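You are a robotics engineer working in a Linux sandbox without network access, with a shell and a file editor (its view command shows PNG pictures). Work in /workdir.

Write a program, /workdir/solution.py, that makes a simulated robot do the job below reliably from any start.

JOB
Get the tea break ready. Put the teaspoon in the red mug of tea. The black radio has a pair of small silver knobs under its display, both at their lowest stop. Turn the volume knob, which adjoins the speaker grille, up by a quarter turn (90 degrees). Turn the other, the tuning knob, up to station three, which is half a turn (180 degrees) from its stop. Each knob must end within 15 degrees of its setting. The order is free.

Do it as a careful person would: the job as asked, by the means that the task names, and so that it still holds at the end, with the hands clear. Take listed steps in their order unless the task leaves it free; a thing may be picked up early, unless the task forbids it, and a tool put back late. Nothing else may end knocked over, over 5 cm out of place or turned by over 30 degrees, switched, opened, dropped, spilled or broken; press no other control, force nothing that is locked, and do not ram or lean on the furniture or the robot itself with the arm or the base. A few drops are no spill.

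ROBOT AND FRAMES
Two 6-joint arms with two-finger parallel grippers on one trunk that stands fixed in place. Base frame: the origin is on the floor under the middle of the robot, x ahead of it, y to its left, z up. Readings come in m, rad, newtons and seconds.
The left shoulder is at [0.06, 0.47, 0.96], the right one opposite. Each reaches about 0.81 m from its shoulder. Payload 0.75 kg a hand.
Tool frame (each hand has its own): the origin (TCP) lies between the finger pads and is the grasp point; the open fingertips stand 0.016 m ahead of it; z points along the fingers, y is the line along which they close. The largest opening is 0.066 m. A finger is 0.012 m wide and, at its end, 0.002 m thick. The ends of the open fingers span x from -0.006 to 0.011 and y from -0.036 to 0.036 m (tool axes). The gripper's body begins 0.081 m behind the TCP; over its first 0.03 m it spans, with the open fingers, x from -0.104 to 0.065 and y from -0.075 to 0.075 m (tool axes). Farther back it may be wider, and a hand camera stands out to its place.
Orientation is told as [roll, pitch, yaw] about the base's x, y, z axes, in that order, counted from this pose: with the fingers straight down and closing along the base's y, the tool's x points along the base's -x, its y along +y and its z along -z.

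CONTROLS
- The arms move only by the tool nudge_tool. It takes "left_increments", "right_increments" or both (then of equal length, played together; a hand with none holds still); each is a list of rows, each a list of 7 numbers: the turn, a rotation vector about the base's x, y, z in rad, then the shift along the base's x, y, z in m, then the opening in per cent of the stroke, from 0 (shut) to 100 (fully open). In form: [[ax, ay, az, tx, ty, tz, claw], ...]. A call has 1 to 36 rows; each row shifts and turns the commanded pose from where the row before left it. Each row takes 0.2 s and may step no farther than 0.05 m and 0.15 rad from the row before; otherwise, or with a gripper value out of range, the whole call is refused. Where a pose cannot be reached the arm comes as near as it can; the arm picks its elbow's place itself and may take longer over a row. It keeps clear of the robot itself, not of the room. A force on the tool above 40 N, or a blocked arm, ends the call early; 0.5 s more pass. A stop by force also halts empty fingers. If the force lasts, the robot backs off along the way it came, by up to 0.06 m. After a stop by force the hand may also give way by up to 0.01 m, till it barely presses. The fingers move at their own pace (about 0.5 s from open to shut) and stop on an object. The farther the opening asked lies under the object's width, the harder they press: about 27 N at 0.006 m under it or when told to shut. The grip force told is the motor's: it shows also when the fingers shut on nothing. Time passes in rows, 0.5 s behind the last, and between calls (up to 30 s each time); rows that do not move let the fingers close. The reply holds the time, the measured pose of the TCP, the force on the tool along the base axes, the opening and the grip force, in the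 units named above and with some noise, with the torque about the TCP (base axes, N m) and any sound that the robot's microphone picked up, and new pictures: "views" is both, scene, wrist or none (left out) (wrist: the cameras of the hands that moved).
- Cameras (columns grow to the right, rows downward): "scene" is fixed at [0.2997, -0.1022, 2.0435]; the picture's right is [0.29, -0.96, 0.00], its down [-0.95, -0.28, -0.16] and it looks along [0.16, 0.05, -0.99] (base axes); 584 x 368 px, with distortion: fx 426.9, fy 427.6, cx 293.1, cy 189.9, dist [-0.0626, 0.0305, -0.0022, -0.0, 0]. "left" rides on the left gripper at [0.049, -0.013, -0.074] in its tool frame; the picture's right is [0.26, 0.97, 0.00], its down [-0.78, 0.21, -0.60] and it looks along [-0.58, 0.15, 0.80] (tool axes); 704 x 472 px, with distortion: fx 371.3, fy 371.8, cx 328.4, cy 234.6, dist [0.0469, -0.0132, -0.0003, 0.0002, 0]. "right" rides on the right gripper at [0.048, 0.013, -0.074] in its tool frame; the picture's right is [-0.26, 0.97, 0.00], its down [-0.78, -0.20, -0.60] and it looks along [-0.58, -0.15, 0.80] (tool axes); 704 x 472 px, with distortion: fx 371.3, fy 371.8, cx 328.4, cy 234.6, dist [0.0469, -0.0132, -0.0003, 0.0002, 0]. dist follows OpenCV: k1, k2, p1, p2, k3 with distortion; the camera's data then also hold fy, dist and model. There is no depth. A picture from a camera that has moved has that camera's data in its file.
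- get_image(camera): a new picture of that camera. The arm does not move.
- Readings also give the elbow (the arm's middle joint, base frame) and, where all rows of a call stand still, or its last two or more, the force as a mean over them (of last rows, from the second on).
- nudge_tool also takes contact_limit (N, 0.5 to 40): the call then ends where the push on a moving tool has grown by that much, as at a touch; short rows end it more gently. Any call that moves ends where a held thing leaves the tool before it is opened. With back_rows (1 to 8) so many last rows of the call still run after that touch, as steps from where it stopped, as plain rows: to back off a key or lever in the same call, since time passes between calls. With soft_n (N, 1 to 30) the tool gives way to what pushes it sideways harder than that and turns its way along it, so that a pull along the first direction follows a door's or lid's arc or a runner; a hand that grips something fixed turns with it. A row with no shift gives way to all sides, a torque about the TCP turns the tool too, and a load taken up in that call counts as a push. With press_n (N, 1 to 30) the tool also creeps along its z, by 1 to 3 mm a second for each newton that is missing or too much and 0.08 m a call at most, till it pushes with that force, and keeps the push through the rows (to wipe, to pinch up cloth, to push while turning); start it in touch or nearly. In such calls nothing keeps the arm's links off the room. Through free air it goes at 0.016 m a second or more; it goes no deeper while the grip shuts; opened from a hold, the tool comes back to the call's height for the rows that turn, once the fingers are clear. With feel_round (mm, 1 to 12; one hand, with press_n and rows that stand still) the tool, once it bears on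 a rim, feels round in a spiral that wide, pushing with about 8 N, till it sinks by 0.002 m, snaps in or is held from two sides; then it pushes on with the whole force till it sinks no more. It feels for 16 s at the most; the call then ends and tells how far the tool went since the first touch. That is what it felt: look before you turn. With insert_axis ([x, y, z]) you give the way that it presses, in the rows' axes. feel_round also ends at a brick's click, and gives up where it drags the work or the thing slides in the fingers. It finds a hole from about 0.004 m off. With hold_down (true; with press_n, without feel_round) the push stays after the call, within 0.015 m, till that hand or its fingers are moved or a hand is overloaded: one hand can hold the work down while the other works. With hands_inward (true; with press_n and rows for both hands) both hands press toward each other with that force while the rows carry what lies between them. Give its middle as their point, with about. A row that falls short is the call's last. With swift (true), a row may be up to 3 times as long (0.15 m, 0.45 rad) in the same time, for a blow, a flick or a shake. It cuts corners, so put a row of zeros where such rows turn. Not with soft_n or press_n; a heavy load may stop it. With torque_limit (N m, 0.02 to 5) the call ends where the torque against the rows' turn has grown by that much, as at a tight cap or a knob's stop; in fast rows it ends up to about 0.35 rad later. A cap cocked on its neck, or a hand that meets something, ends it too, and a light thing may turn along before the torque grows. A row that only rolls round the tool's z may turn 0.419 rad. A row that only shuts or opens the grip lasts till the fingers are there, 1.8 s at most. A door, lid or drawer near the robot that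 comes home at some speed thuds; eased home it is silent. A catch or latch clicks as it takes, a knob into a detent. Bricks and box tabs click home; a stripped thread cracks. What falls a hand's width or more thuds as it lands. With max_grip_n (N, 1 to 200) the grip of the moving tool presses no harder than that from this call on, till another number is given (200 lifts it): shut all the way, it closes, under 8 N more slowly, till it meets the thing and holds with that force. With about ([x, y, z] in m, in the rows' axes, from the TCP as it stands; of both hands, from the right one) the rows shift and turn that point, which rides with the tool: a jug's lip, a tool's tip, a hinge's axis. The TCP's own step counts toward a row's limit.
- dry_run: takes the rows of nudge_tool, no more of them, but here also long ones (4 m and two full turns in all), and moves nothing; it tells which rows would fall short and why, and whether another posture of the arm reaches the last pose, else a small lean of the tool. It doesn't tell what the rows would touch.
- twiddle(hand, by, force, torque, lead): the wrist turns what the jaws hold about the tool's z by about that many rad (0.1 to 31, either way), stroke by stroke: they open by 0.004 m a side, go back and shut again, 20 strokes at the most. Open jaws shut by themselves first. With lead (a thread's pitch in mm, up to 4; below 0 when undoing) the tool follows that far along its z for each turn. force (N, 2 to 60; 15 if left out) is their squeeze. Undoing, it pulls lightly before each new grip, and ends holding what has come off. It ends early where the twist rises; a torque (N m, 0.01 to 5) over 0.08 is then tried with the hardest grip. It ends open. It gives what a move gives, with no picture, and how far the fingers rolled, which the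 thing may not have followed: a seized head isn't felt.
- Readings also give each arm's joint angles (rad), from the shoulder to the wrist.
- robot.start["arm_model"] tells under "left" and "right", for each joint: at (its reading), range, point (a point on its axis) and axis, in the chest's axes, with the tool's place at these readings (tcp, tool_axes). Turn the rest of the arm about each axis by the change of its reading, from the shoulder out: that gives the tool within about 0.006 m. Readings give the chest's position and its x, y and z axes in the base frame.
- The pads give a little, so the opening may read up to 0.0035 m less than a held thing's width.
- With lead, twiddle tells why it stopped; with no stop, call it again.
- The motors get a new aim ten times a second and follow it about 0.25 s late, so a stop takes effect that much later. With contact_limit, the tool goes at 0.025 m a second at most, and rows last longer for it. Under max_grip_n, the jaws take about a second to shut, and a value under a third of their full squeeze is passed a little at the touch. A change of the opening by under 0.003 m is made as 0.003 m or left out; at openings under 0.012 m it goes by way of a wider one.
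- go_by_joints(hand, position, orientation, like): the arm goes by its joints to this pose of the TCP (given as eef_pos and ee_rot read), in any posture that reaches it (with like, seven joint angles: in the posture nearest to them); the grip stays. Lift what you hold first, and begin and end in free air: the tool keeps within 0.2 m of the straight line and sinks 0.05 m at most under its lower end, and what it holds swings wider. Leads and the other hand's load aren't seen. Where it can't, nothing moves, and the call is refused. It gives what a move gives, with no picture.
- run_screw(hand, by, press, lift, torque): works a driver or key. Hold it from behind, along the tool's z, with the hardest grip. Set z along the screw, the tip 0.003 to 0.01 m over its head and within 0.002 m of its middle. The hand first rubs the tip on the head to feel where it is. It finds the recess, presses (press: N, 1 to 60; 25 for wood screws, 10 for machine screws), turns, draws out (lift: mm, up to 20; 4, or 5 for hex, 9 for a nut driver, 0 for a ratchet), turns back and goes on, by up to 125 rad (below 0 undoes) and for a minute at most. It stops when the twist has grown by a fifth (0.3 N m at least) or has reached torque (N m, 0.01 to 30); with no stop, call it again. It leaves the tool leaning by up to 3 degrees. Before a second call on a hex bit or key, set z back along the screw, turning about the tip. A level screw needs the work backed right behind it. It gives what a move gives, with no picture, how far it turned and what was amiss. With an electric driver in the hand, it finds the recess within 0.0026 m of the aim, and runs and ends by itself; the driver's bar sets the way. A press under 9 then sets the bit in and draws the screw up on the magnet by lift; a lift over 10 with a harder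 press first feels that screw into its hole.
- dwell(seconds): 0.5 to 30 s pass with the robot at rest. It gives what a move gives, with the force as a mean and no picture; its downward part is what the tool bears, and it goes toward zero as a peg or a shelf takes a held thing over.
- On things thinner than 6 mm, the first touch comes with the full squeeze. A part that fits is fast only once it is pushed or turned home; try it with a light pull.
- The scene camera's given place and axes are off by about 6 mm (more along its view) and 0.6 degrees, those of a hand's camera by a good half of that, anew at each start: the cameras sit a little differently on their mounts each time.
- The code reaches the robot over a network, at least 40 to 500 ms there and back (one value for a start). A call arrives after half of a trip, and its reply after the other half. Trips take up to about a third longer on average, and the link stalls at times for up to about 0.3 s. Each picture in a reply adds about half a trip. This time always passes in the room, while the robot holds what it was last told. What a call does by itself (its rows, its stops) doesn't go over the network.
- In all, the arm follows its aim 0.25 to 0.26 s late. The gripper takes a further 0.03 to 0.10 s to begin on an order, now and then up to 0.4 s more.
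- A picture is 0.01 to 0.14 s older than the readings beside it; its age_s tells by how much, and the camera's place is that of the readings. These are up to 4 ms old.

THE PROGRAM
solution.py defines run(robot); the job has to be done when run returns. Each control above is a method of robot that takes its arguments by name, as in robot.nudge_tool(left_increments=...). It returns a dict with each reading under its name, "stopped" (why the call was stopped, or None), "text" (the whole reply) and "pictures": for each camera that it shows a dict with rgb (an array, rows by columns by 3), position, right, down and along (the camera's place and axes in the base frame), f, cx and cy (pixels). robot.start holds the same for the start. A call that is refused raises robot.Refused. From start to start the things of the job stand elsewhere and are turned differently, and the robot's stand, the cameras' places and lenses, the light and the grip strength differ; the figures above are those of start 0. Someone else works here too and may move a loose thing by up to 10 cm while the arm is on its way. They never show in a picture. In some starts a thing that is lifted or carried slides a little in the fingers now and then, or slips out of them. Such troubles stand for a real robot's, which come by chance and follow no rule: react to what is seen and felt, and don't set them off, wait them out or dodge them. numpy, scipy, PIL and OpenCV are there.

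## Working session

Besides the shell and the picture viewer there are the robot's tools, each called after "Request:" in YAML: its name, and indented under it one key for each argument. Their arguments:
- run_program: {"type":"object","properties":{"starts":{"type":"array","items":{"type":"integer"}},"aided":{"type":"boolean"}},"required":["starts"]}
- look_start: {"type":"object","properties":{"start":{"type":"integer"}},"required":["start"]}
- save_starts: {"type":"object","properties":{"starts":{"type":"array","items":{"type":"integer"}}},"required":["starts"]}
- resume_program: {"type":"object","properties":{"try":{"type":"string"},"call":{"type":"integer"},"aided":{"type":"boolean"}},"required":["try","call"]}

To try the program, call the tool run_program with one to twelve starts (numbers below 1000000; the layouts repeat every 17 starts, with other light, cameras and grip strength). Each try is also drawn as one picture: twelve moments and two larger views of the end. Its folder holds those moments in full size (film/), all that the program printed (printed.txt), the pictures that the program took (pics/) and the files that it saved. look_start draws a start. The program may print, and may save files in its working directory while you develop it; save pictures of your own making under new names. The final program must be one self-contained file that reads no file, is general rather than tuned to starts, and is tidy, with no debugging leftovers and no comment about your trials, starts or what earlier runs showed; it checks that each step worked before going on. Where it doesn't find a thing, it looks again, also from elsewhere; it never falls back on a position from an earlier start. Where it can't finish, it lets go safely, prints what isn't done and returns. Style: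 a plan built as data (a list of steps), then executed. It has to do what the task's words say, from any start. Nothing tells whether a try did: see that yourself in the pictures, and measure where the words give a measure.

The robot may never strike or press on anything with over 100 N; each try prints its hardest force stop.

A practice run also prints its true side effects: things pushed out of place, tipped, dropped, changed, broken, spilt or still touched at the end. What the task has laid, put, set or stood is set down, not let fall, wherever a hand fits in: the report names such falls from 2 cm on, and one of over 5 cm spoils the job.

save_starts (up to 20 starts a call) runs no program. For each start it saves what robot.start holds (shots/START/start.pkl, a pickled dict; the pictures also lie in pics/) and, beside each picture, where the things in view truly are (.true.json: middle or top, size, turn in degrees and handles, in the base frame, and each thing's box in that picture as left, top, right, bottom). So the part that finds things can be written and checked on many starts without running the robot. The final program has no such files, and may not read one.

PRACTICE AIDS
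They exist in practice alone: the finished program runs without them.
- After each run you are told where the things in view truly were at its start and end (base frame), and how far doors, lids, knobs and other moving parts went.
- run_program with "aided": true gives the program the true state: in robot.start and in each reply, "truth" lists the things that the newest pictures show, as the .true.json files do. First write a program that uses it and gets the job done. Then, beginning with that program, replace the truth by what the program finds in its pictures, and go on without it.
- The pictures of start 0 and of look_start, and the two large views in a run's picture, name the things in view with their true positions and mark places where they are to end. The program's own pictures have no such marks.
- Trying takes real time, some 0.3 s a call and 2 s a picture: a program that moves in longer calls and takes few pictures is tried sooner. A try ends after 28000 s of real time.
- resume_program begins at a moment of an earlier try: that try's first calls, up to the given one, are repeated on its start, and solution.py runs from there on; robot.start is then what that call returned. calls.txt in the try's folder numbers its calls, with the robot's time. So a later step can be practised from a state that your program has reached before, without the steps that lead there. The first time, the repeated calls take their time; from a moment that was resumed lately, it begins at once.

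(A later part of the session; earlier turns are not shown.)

Request:
run_program:
  starts: [15]
  aided: true

```text
start 15: the program ran to its end; ended at 60 s after 41 calls; force stops 0; side effects: none; picture: runs/018_start15/film.png
truly, at the start (base frame, m): teaspoon middle [0.43, 0.18, 0.917], turned 0.0 degrees; red mug middle [0.469, 0.075, 0.958], turned 61.0 degrees; site radio volume knob middle [0.771, -0.202, 0.966], turned to 0.0 degrees (shut 0.0, open 270.0); site radio tuning knob middle [0.771, -0.249, 0.966], turned to 0.0 degrees (shut 0.0, open 270.0); blue mug middle [0.438, 0.586, 0.958], turned -130.0 degrees; yellow mug middle [0.456, 0.302, 0.958], turned -70.0 degrees; lid middle [0.51, -0.15, 0.998], turned -90.0 degrees; biscuit tin middle [0.51, -0.15, 0.952], turned -90.0 degrees; milk mug middle [0.59, 0.581, 0.965], turned -90.0 degrees; bread slice middle [0.41, -0.39, 0.917]; kettle switch middle [0.634, 0.512, 0.948], turned to 0.0 degrees (shut 0.0, open 14.0); kettle lid middle [0.731, 0.564, 1.125], turned to -0.0 degrees (shut 0.0, open 82.0)
truly, at the end (base frame, m): teaspoon middle [0.467, 0.038, 0.98], turned 98.0 degrees; red mug middle [0.469, 0.075, 0.958], turned 61.0 degrees; site radio volume knob middle [0.771, -0.202, 0.966], turned to 0.0 degrees (shut 0.0, open 270.0); site radio tuning knob middle [0.771, -0.249, 0.966], turned to 0.0 degrees (shut 0.0, open 270.0); blue mug middle [0.438, 0.586, 0.958], turned -130.0 degrees; bread slice middle [0.41, -0.39, 0.917]; yellow mug middle [0.456, 0.302, 0.958], turned -70.0 degrees; toaster browning dial middle [0.581, -0.53, 0.948], turned to 100.0 degrees (shut 0.0, open 250.0); milk mug middle [0.59, 0.581, 0.965], turned -90.0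 degrees; toaster cancel button middle [0.585, -0.47, 0.948], slid to -0.0 (shut 0.0, open 0.002); kettle switch middle [0.634, 0.512, 0.948], turned to 0.0 degrees (shut 0.0, open 14.0); microwave door middle [0.308, -0.934, 0.992], turned to 0.0 degrees (shut 0.0, open 100.0)
truly, parts that move: site radio volume knob turns from 0 (shut) to 270 (open) degrees: 0 at the start, 0 to 0 on the way, 0 at the end; site radio tuning knob turns from 0 (shut) to 270 (open) degrees: 0 at the start, 0 to 0 on the way, 0 at the end; kettle switch turns from 0 (shut) to 14 (open) degrees: 0 at the start, 0 to 0 on the way, 0 at the end; kettle lid turns from 0 (shut) to 82 (open) degrees: -0 at the start, -0 to -0 on the way, -0 at the end; toaster browning dial turns from 0 (shut) to 250 (open) degrees: 100 at the start, 100 to 100 on the way, 100 at the end; microwave door turns from 0 (shut) to 100 (open) degrees: 0 at the start, 0 to 0 on the way, 0 at the end; fan heater heat dial turns from 0 (shut) to 120 (open) degrees: 0 at the start, 0 to 0 on the way, 0 at the end; toaster cancel button slides from 0 (shut) to 2 (open) mm: -0 at the start, -0 to -0 on the way, -0 at the end
calls 42
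```

```bash
cd /workdir && ls && wc -l src/* && cat runs/018_start15/dbg.txt | head -80
```

```text
dev
pics
runs
shots
solution.py
src
start0
v
  233 src/10_core.py
  304 src/20_arm.py
  111 src/40_radio_eye.py
  148 src/50_radio.py
  201 src/60_table_eye.py
  170 src/70_spoon_plan.py
  159 src/80_spoon.py
 1326 total
survey [0.442 0.178 0.91 ] 0 [0.47  0.056 1.005] 17
plan left [np.float64(0.3), inf, inf] stand_in_mug [ -0. -30. 180.]
   travel [0.   0.   0.08] off [ -1.   2. -13.] 7
   seen [-12.   6.  -2.] [1. 1.] 8
   travel [0. 0. 0.] off [ 0. -1.  4.] 9
   near [ 2.  3. -2.] [0.86 0.68] 10
   near [0. 0. 2.] [0.92 0.61] 12
      step 928.4 [ 1.9 -3.2  7.2] [-0.2  0.3]
      step 925.7 [ 1.6 -2.8  7.2] [-0.1  0.2]
      step 924.2 [ 0.4 -3.1  9.5] [ 0.5 -0. ]
      step 924.0 [-2.7 -2.1 16.3] [ 0.7 -0.3]
   touch [ 0.6 -0.4  1.9]
   width 0.0066
   hold 0.0066 20
   travel [0.002 0.3   0.   ] off [ 1. -1.  1.] 22
   mug [-3.  4. -3.] [2.5 0.3] [0.9 1. ] 23
   travel [0.001 0.08  0.08 ] off [ 2.  0. -7.] 24
   hold 0.0066 25
   truth {'centre': [0.462, 0.056, 1.096], 'yaw': 81.0, 'tilt': 85, 'foot_top_z': [1.025, 1.167]} [0.469, 0.075, 0.958]
   in 0.17 [ 1. -1.  4.] [ 3.2 -1.8  5.7]
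   truth {'centre': [0.461, 0.058, 0.991], 'yaw': 71.0, 'tilt': 87, 'foot_top_z': [0.92, 1.062]} [0.469, 0.075, 0.958]
   truth {'centre': [0.467, 0.038, 0.98], 'yaw': 98.0, 'tilt': 69, 'foot_top_z': [0.911, 1.049]} [0.469, 0.075, 0.958]
   travel [0. 0. 0.] off [-0. -0.  2.] 37
```

```bash
cd /workdir && cat src/10_core.py src/20_arm.py
```

```text
"""Tea break: stand the teaspoon in the red mug, and set the radio's two knobs.

Lengths are in metres and angles in radians, in the robot's base frame unless a
name says otherwise. An orientation is a matrix whose columns are a frame's axes.
"""
from collections import namedtuple

import cv2
import numpy as np
from scipy import ndimage
from scipy.optimize import least_squares
from scipy.spatial.transform import Rotation

X, Y, Z = np.eye(3)
DEG = np.pi / 180
COUNTER = 0.91                      # height of the counter's top


class Trouble(Exception):
    """A step didn't work out."""


# ---------------------------------------------------------------- geometry

Pose = namedtuple("Pose", "pos rot")


def turn(vector):
    """The matrix of a rotation vector."""
    return cv2.Rodrigues(np.asarray(vector, float))[0]


def turn_between(start, end):
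    """The rotation vector that takes one orientation to another."""
    return Rotation.from_matrix(end @ start.T).as_rotvec()


def unit(vector):
    return vector / np.linalg.norm(vector, axis=-1, keepdims=True)


def wrap(angle):
    return (angle + np.pi) % (2 * np.pi) - np.pi


def heading(angle):
    return np.array([np.cos(angle), np.sin(angle), 0.0])


def place(pose, points):
    """Points of a frame, told in the base frame. The pose may be a stack of poses."""
    origin = pose.pos[:, None] if pose.pos.ndim > 1 else pose.pos
    return origin + np.asarray(points) @ np.swapaxes(pose.rot, -1, -2)


def within(pose, points):
    """Points of the base frame, told in a frame. The pose may be a stack of poses."""
    origin = pose.pos[:, None] if pose.pos.ndim > 1 else pose.pos
    return (np.asarray(points) - origin) @ pose.rot


def shifted(pose, shift):
    return Pose(pose.pos + shift, pose.rot)


def between(start, end, part):
    """The pose that lies this part of the straight way from start to end."""
    return Pose(start.pos + part * (end.pos - start.pos),
                turn(part * turn_between(start.rot, end.rot)) @ start.rot)


def polyline(corners, pieces):
    """The line through these corners, each stretch cut into short segments."""
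    corners = np.asarray(corners, float)
    parts = np.linspace(0.08, 0.92, pieces + 1)[:, None]
    points = corners[:-1, None] + parts * np.diff(corners, axis=0)[:, None]
    return np.stack([points[:, :-1], points[:, 1:]], axis=2).reshape(-1, 2, 3)


def circle(centre, first, second, radius, pieces):
    """A circle as short segments, running from the first axis to the second."""
    angles = np.linspace(0, 2 * np.pi, pieces + 1)[:, None]
    points = centre + radius * (np.cos(angles) * first + np.sin(angles) * second)
    return np.stack([points[:-1], points[1:]], axis=1)


# ---------------------------------------------------------------- pictures

class View:
    """A picture together with its camera."""

    def __init__(self, picture):
        self.rgb = cv2.GaussianBlur(np.asarray(picture["rgb"], np.float32), (0, 0), 0.8)
        self.grey = self.rgb.mean(axis=2)
        self.camera = Pose(np.array(picture["position"], float),
                           np.column_stack([picture[k] for k in ("right", "down", "along")]))
        self.focal = np.array([picture["f"], picture.get("fy", picture["f"])], float)
        self.centre = np.array([picture["cx"], picture["cy"]], float)
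        self.dist = np.array(picture.get("dist", np.zeros(5)), float)
        self.clear = np.ones(self.grey.shape, np.float32)     # 0 where the fingers hide the room

    def project(self, points):
        local = within(self.camera, points)
        flat = local[..., :2] / np.maximum(local[..., 2:], 1e-3)
        u, v = flat[..., 0], flat[..., 1]
        k1, k2, p1, p2, k3 = self.dist
        r2 = np.minimum(u * u + v * v, 1.8)
        gain = 1 + r2 * (k1 + r2 * (k2 + r2 * k3))
        bent = np.stack([u * gain + 2 * p1 * u * v + p2 * (r2 + 2 * u * u),
                         v * gain + 2 * p2 * u * v + p1 * (r2 + 2 * v * v)], axis=-1)
        return bent * self.focal + self.centre

    def rays(self, pixels):
        flat = (np.asarray(pixels, float).reshape(-1, 1, 2) - self.centre) / self.focal
        flat = cv2.undistortPoints(flat, np.eye(3), self.dist).reshape(-1, 2)
        rays = np.column_stack([flat, np.ones(len(flat))]) @ self.camera.rot.T
        return unit(rays).reshape(*np.shape(pixels)[:-1], 3)

    def on_level(self, pixels, height):
        """Where these pixels' rays meet a level plane."""
        rays = self.rays(pixels)
        return self.camera.pos + rays * (height - self.camera.pos[2]) / rays[..., 2:]

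    def sees(self, pixels):
        return sample(self.clear, pixels, cv2.BORDER_CONSTANT) > 0.99


def sample(image, pixels, outside=cv2.BORDER_REPLICATE):
    """The image's values at these pixels."""
    spots = np.clip(pixels, -9, 9999).astype(np.float32).reshape(-1, 2)
    block = np.resize(spots, (len(spots) // 512 + 1, 512, 2))
    values = cv2.remap(image, block, None, cv2.INTER_LINEAR, borderMode=outside)
    return values.reshape(-1, *image.shape[2:])[:len(spots)].reshape(np.shape(pixels)[:-1] + image.shape[2:])


def likeness(image, valid, pattern):
    """The correlation of a pattern with each place of an image, over the valid pixels alone."""
    valid, pattern = valid.astype(np.float32), pattern.astype(np.float32)
    image, ones = (image - image.mean()).astype(np.float32) * valid, np.ones_like(pattern)

    def total(values, weights):
        return cv2.matchTemplate(values, weights, cv2.TM_CCORR)

    count = np.maximum(total(valid, ones), 1)
    seen, meant = total(image, ones), total(valid, pattern)
    both = total(image, pattern) - seen * meant / count
    seen_spread = total(image ** 2, ones) - seen ** 2 / count + 0.002 * pattern.size
    meant_spread = total(valid, pattern ** 2) - meant ** 2 / count + 0.002 * pattern.size
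    return both / np.sqrt(np.abs(seen_spread * meant_spread)) * np.sqrt(count / pattern.size)


def edge_marks(view, segments):
    """The segments' middles in the picture, and the normals to their right."""
    ends = view.project(segments)
    along = unit(ends[:, 1] - ends[:, 0] + 1e-9)
    return ends.mean(axis=1), np.column_stack([-along[:, 1], along[:, 0]])


def brighter(image):
    """A measure of edges: how much brighter the image is on a line's right than on its left."""
    return lambda spots, step: sample(image, spots + step) - sample(image, spots - step)


def differing(image):
    """A measure of edges: how much a colour image differs between a line's two sides."""
    return lambda spots, step: np.sqrt((brighter(image)(spots, step) ** 2).mean(axis=-1))


def by_parts(measures, lengths):
    """A measure of edges that has another measure for each part of an outline."""
    cuts = np.cumsum(lengths)[:-1]
    return lambda spots, step: np.concatenate([
        measure(*part) for measure, *part in zip(measures, np.split(spots, cuts), np.split(step, cuts))])


def search_outline(view, edge, outline, guesses, reach, strong):
    """Slide each guess's outline over the picture; give the best guess and its shift in pixels.

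    An outline is a set of short segments; edge measures the picture across them, and
    counts in full from the value strong on.
    """
    steps = np.arange(-reach, reach + 1, 2.0)
    shifts = np.stack(np.meshgrid(steps, steps), axis=-1).reshape(-1, 2)
    best = (-np.inf, None, None)
    for guess in guesses:
        middles, normals = edge_marks(view, outline(guess))
        spots = middles[:, None] + shifts
        scores = (np.tanh(edge(spots, 2 * normals[:, None]) / strong) * view.sees(spots)).sum(axis=0)
        if scores.max() > best[0]:
            best = (scores.max(), guess, shifts[scores.argmax()])
    return best[1:]


Fit = namedtuple("Fit", "value seen matched")


def fit_outline(view, edge, outline, guess, spread, least, reaches=(6, 4, 2.5, 2.5), shift=0, slack=1.5):
    """Adjust an outline's parameters till it lies on the picture's edges.

    spread is how far each parameter may be from the guess, least the weakest edge
    that counts. The result tells which segments are in sight, and which of them lie
    within slack pixels of an edge.
    """
    value = guess = np.array(guess, float)
    for reach in reaches:
        middles, normals = edge_marks(view, outline(value))
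        middles, shift = middles + shift, 0
        offsets = np.arange(-reach, reach + 0.01, 0.25)
        spots = middles[:, None] + offsets[:, None] * normals[:, None]
        rise = edge(spots, normals[:, None])
        found = spots[np.arange(len(spots)), rise.argmax(axis=1)]
        seen = view.sees(spots).all(axis=1)
        usable = seen & (rise.max(axis=1) > least)

        def misses(trial):
            return ((view.project(outline(trial)).mean(axis=1) - found) * normals).sum(axis=1)

        def costs(scaled):
            miss = misses(guess + scaled * spread)[usable]
            soft = 0.25 * reach
            return np.r_[np.sign(miss) * soft * np.sqrt(np.log1p((miss / soft) ** 2)), 0.7 * scaled]

        if usable.sum() < 8:
            return Fit(value, seen, np.zeros_like(seen))
        first = least_squares(lambda s: np.r_[misses(guess + s * spread)[usable], s],
                              (value - guess) / spread, loss="soft_l1", max_nfev=10).x
        value = guess + least_squares(costs, first, max_nfev=15).x * spread
    return Fit(value, seen, usable & (np.abs(misses(value)) < slack))


def share(fit, part=slice(None)):
    """The share of an outline's visible segments that lie on an edge."""
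    return fit.matched[part].sum() / max(fit.seen[part].sum(), 1)


# ---------------------------------------------------------------- arms

STROKE = 0.066                      # widest opening of a gripper
TIP = np.array([0.004, 0.0, 0.016])  # middle between the fingertips, in the tool frame
FINGERS_DOWN = np.diag([-1.0, 1.0, -1.0])
JOINT_PLAY = np.array([1.5, 19.0, 4.0, 1.5, 2.0, 2.0]) * 1e-3   # how far friction lets a joint lag
LAG_TRUST = np.array([0.6, 1.0, 0.7, 0.5, 0.5, 0.5])            # how much one move tells of the lag
LEAST_BEND = 0.45                   # of the elbow: a straighter arm can't be steered finely
LEAST_WRIST_BEND = 0.2


class Arm:
    """The kinematics of one arm."""

    def __init__(self, start, side):
        model = start["arm_model"][side]
        chest = Pose(np.array(start["chest position"]), np.array(start["chest axes"]).T)
        self.used = [i for i, axis in enumerate(model["axis"]) if np.linalg.norm(axis) > 0.5]
        self.home = np.array(model["at"])[self.used]
        self.low, self.high = np.array(model["range"])[self.used].T
        self.points = place(chest, model["point"])[self.used]
        self.axes = unit(np.array(model["axis"])[self.used]) @ chest.rot.T
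        axes = Rotation.from_matrix(chest.rot @ np.array(model["tool_axes"]).T).as_matrix()
        self.tool = Pose(place(chest, model["tcp"]), axes)
        self.upright = self.chain(np.zeros(6))

    def chain(self, joints):
        """The tool's pose, and a point on each joint's axis with that axis."""
        rot, pos, points, axes = np.eye(3), np.zeros(3), [], []
        for point, axis, angle in zip(self.points, self.axes, joints - self.home):
            points.append(rot @ point + pos)
            axes.append(rot @ axis)
            rot = rot @ turn(axis * angle)
            pos = points[-1] - rot @ point
        return Pose(rot @ self.tool.pos + pos, rot @ self.tool.rot), np.array(points), np.array(axes)

    def pose(self, joints):
        return self.chain(joints)[0]

    def steer(self, joints, goal, weight):
        """The error of the tool's pose, and how each joint moves the tool. Turns count by weight."""
        pose, points, axes = self.chain(joints)
        error = np.r_[goal.pos - pose.pos, weight * turn_between(pose.rot, goal.rot)]
        return error, np.vstack([np.cross(axes, pose.pos - points).T, weight * axes.T])

    def postures(self, goals):
        """The joint angles for many poses at once, with the elbow up; out of reach, it is straight."""
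        tool, (_, shoulder, elbow, _, wrist, _), axes = self.upright
        upper, fore = np.linalg.norm(elbow - shoulder), np.linalg.norm(wrist - elbow)
        crank = np.arcsin((elbow - shoulder)[0] / upper)
        x, y, z = (goals.pos - np.linalg.norm(tool.pos - wrist) * goals.rot[..., 2] - shoulder).T
        bend = np.arccos(np.clip((x * x + y * y + z * z - upper ** 2 - fore ** 2) / (2 * upper * fore), -1, 1))
        lean = np.arctan2(np.hypot(x, y), z) - np.arctan2(fore * np.sin(bend), upper + fore * np.cos(bend))
        forearm = Rotation.from_euler("ZY", np.stack([np.arctan2(y, x), lean + bend], axis=-1))
        wrist_angles = (forearm.inv() * Rotation.from_matrix(goals.rot)).as_euler("ZYZ").T
        return np.stack([np.arctan2(y, x), lean - crank, bend + crank, *wrist_angles], axis=-1) * axes.sum(axis=1)

    def solve(self, goal, near=None):
        """The joint angles for a pose that lie next to the given ones; None if there are none."""
        joints = self.postures(goal) if near is None else np.array(near, float)
        for _ in range(40):
            error, jacobian = self.steer(joints, goal, 0.2)
            if np.linalg.norm(error) < 2e-5:
                return joints
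            step = jacobian.T @ np.linalg.solve(jacobian @ jacobian.T + 2e-6 * np.eye(6), error)
            joints = joints + step * min(1.0, 0.3 / np.abs(step).max())
            joints[2] = max(joints[2], 0.22)
        return None

    def room(self, joints):
        """How far postures are from the nearest joint limit, and from a straight elbow or wrist."""
        limits = np.minimum(joints - self.low, self.high - joints).min(axis=-1)
        return np.minimum(limits, np.minimum(joints[..., 2] - LEAST_BEND, joints[..., 4] - LEAST_WRIST_BEND))


def finger_outline(opening):
    """The edges of both fingers near their tips, as the hand's camera sees them (tool frame)."""
    pad = opening / 2 - 0.0002
    upper = [[0.0134, pad + 0.0141, -0.009], [0.0089, pad + 0.0023, 0.016]]
    lower = [[0.0089, pad, 0.016], [-0.0008, pad, 0.016], [-0.0106, pad + 0.0027, -0.009]]
    finger = np.vstack([polyline(upper, 14), polyline(lower[:2], 6), polyline(lower[1:], 14)])
    return np.vstack([finger, (finger * [1, -1, 1])[:, ::-1]])


def finger_cover(view, tool, opening):
    """Mark the part of a hand camera's picture that the fingers hide."""
    pad = opening / 2 - 0.001
    finger = np.array([[0.0100, pad, 0.017], [0.0100, pad + 0.004, 0.017], [-0.0018, pad, 0.017],
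                       [0.0190, pad + 0.026, -0.030], [-0.0200, pad + 0.003, -0.030],
                       [0.0240, pad + 0.045, -0.045], [-0.0330, pad + 0.002, -0.060],
                       [0.0290, pad + 0.002, -0.036], [0.0200, pad + 0.060, -0.066]])
    for side in (1, -1):
        corners = np.clip(view.project(place(tool, finger * [1, side, 1])), -4000, 4000)
        cv2.fillConvexPoly(view.clear, cv2.convexHull(corners.astype(np.int32)), 0)


class Hand:
    """One arm with its gripper and camera.

    The joints come to rest behind their command, by an amount that depends on the way
    they last moved. The hand keeps track of that lag and aims past a goal by as much.
    """

    def __init__(self, robot, side):
        self.robot, self.side = robot, side
        self.arm = Arm(robot.start, side)
        self.joints = np.array(robot.start[side + "_joint angles"])[self.arm.used]
        self.read(robot.start)
        self.aim = self.joints.copy()           # the commanded joint angles
        self.sag = np.zeros(6)                  # the middle of each joint's lag
        self.opening = self.width               # the commanded opening
        self.camera_shift = None                # error of the camera's mount, in the tool frame

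    def read(self, reply):
        angles = Rotation.from_euler("xyz", reply[self.side + "_ee_rot"])
        self.pose = Pose(np.array(reply[self.side + "_eef_pos"]), angles.as_matrix() @ FINGERS_DOWN)
        self.width = reply[self.side + "_grip_width"]
        self.force = np.array(reply[self.side + "_contact_force"])
        told = np.array(reply[self.side + "_joint angles"])[self.arm.used]
        solved = self.arm.solve(self.pose, told)
        self.joints = told if solved is None or np.abs(solved - told).max() > 0.02 else solved

    def send(self, aims, rest=1, **limits):
        """Command these joint angles row by row. Tell whether all rows ran."""
        claw = float(np.clip(100 * self.opening / STROKE, 0, 100))
        poses = [self.arm.pose(joints) for joints in [self.aim, *aims]]
        rows = [[*map(float, turn_between(a.rot, b.rot)), *map(float, b.pos - a.pos), claw]
                for a, b in zip(poses, poses[1:])] + [[0.0] * 6 + [claw]] * rest
        for first in range(0, len(rows), 36):
            reply = self.robot.nudge_tool(**{self.side + "_increments": rows[first:first + 36]}, **limits)
            self.read(reply)
            if reply["stopped"] or "out of reach" in reply["text"]:
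                self.aim = self.joints - self.sag
                return False
        self.aim = np.array([self.aim, *aims][-1])
        return True

    def follow(self, postures, pace=0.025, **limits):
        """Go through these postures, at most pace metres a row. Tell whether the hand got through."""
        aims, aim, passed, ways = [], self.aim, self.joints, np.zeros(6)
        for posture in postures:
            moves = np.abs(posture - passed) > 0.0006
            ways = np.where(moves, np.sign(posture - passed), ways)
            goal = np.where(moves, posture - self.sag + ways * JOINT_PLAY, aim)
            goal = np.clip(goal, self.arm.low + 0.002, self.arm.high - 0.002)
            a, b = self.arm.pose(aim), self.arm.pose(goal)
            rows = max(np.linalg.norm(b.pos - a.pos) / pace, np.abs(goal - aim).max() / 0.12,
                       np.linalg.norm(turn_between(a.rot, b.rot)) / 0.1, 0.5)
            aims += list(np.linspace(aim, goal, int(np.ceil(rows)) + 1)[1:])
            aim, passed = goal, np.where(moves, posture, passed)
        before = self.joints
        if not self.send(aims, **limits):
            return False
        lag = self.joints - self.aim
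        sag = np.where(ways != 0, lag + ways * JOINT_PLAY, np.clip(self.sag, lag - JOINT_PLAY, lag + JOINT_PLAY))
        stuck = (ways != 0) & ((self.joints - before) * ways < 0.0004)
        self.sag += LAG_TRUST * (sag - self.sag) - 0.1 * stuck * ways * JOINT_PLAY
        return True

    def straight_way(self, goal, start=None):
        """Postures along the straight way to a pose; None if the arm can't keep to it."""
        joints = self.joints if start is None else start
        origin = self.arm.pose(joints)
        count = max(np.linalg.norm(goal.pos - origin.pos) / 0.02,
                    np.linalg.norm(turn_between(origin.rot, goal.rot)) / 0.1, 1)
        way = []
        for part in np.linspace(0, 1, int(np.ceil(count)) + 1)[1:]:
            joints = self.arm.solve(between(origin, goal, part), joints)
            if joints is None or (joints < self.arm.low).any() or (joints > self.arm.high).any():
                return None
            way.append(joints)
        return way

    def go(self, goal, pace=0.025):
        """Move straight to a pose."""
        way = self.straight_way(goal)
        if way is None:
            raise Trouble(f"the {self.side} arm can't reach a pose that it needs")
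        if not self.follow(way, pace):
            raise Trouble(f"the {self.side} arm was stopped on its way")

    def swing_to(self, joints):
        """Go to a posture through free air. This also tells the arm its command anew."""
        goal = self.arm.pose(joints)
        like = np.zeros(7)
        like[self.arm.used] = joints
        angles = Rotation.from_matrix(goal.rot @ FINGERS_DOWN).as_euler("xyz")
        try:
            reply = self.robot.go_by_joints(hand=self.side, position=goal.pos.tolist(),
                                            orientation=angles.tolist(), like=like.tolist())
        except self.robot.Refused as refusal:
            raise Trouble(f"the {self.side} arm has no way to go: {refusal}") from None
        ways = np.sign(joints - self.joints) * (np.abs(joints - self.joints) > 0.06)
        self.read(reply)
        self.aim = self.joints.copy() if reply["stopped"] else np.array(joints)
        self.sag = self.joints - self.aim + ways * JOINT_PLAY
        if reply["stopped"]:
            raise Trouble(f"the {self.side} arm was stopped on its way")

    def settle(self, goal, tolerance=0.001):
        """Correct what a move left over, to a tolerance along each of the tool's axes.

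        The shoulder is the coarsest joint: it is spared where a slight tilt does as well.
        """
        weight = 0.012
        for _ in range(8):
            error, jacobian = self.arm.steer(self.joints, goal, weight)
            if (np.abs(error[:3] @ goal.rot) < tolerance).all() and np.linalg.norm(error[3:]) < weight * 3 * DEG:
                return
            for free in (np.arange(6) != 1, np.full(6, True)):
                damped = np.vstack([jacobian * free, 0.003 * np.eye(6)])
                step = np.linalg.lstsq(damped, np.r_[error, np.zeros(6)], rcond=None)[0]
                if np.linalg.norm(error - jacobian @ step) < weight * 2.5 * DEG:
                    break
            if not self.follow([self.joints + step], 0.01, rest=2):
                raise Trouble(f"the {self.side} arm was stopped on its way")

    def touch_down(self, spot, depth):
        """Lower the hand step by step over a spot till it rests lightly on something; tell whether it does."""
        step, heights, pushes = 0.003, [self.pose.pos[2]] * 3, [self.force[2]] * 2
        for count in range(1, int(depth / step) + 2):
            shift = 0.4 * (spot - self.pose.pos) * [1, 1, 0] - step * Z
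            before, aim = self.aim, self.arm.solve(shifted(self.arm.pose(self.aim), shift), self.aim)
            if aim is None or not self.send([aim]):
                raise Trouble(f"the {self.side} arm was stopped on its way down")
            heights.append(self.pose.pos[2])
            pushes.append(self.force[2])
            print('      step %.1f' % (1000 * heights[-1]), self.force.round(1), ((self.pose.pos - spot) * 1000).round(1)[:2])
            pushed = pushes[-1] - pushes[-3] > 6 and heights[-2] - heights[-1] < step / 2
            if pushed or count > 2 and heights[-4] - heights[-1] < step / 2:
                self.send([before])
                return True
        return False

    def withdraw(self):
        """Back off from whatever the hand is at, rise, and go to rest beside the work."""
        if self.pose.pos[2] < COUNTER + 0.2:
            self.follow(self.straight_way(shifted(self.pose, -0.05 * self.pose.rot[:, 2])) or [])
            reach = np.linalg.norm((self.pose.pos - self.arm.upright[1][1])[:2])
            self.follow([self.joints - max(COUNTER + 0.25 - self.pose.pos[2], 0) / reach * (np.arange(6) == 1)], 0.04)
        rest = np.array([0.25, 0.53 if self.side == "left" else -0.53, COUNTER + 0.27])
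        if np.linalg.norm(self.pose.pos - rest) > 0.03:
            self.swing_to(self.arm.solve(Pose(rest, turn(-Y * 10 * DEG) @ FINGERS_DOWN)))

    def rolled_from(self, pose):
        """How far the tool is turned round its own axis, from that pose."""
        return turn_between(pose.rot, self.pose.rot) @ self.pose.rot[:, 2]

    def eased(self):
        """The command with the strain taken off the shoulder, so that friction holds it where it is."""
        return np.where(np.arange(6) == 1, self.joints - self.sag, self.aim)

    def roll(self, angle):
        """Turn the wrist's last joint alone."""
        goal = self.eased()
        goal[5] = self.joints[5] + angle
        if not self.send(np.linspace(self.eased(), goal, int(abs(angle) / 0.1) + 2)):
            raise Trouble(f"the {self.side} wrist was stopped")

    def grip(self, opening, force=200):
        """Move the fingers alone; give the width at which they come to rest."""
        self.opening = opening
        self.send([self.eased()], rest=4, max_grip_n=force)
        return self.width

    def squeeze(self, opening):
        """Move the fingers alone, and keep the arm's push."""
        self.opening = opening
        self.send([], rest=6)
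        return self.width

    def open(self):
        if self.width < STROKE - 0.002:
            self.grip(STROKE)

    def look(self, reply=None):
        """A picture of the hand's camera, with the camera's place corrected."""
        reply = reply or self.robot.get_image(camera=self.side)
        if self.side + "_eef_pos" in reply:
            self.read(reply)
        view = View(reply["pictures"][self.side])
        if self.camera_shift is None and self.width > 0.9 * STROKE:
            self.calibrate(view)
        if self.camera_shift is not None:
            view.camera = shifted(view.camera, self.pose.rot @ self.camera_shift)
        finger_cover(view, self.pose, self.width)
        return view

    def calibrate(self, view):
        """Find where the camera sits on its mount, from where it sees the open fingers."""
        fingers = finger_outline(self.width)

        def outline(shift):
            return place(self.pose, fingers - shift)

        along = within(Pose(np.zeros(3), self.pose.rot), view.camera.rot[:, 2])
        guesses = [along * depth for depth in np.arange(-0.009, 0.01, 0.0015)]
        guess, shift = search_outline(view, brighter(view.grey), outline, guesses, 40, 25)
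        fit = fit_outline(view, brighter(view.grey), outline, guess, np.full(3, 0.01), 5, shift=shift)
        half = len(fingers) // 2
        if min(share(fit, slice(half)), share(fit, slice(half, None))) > 0.6:
            self.camera_shift = fit.value
```

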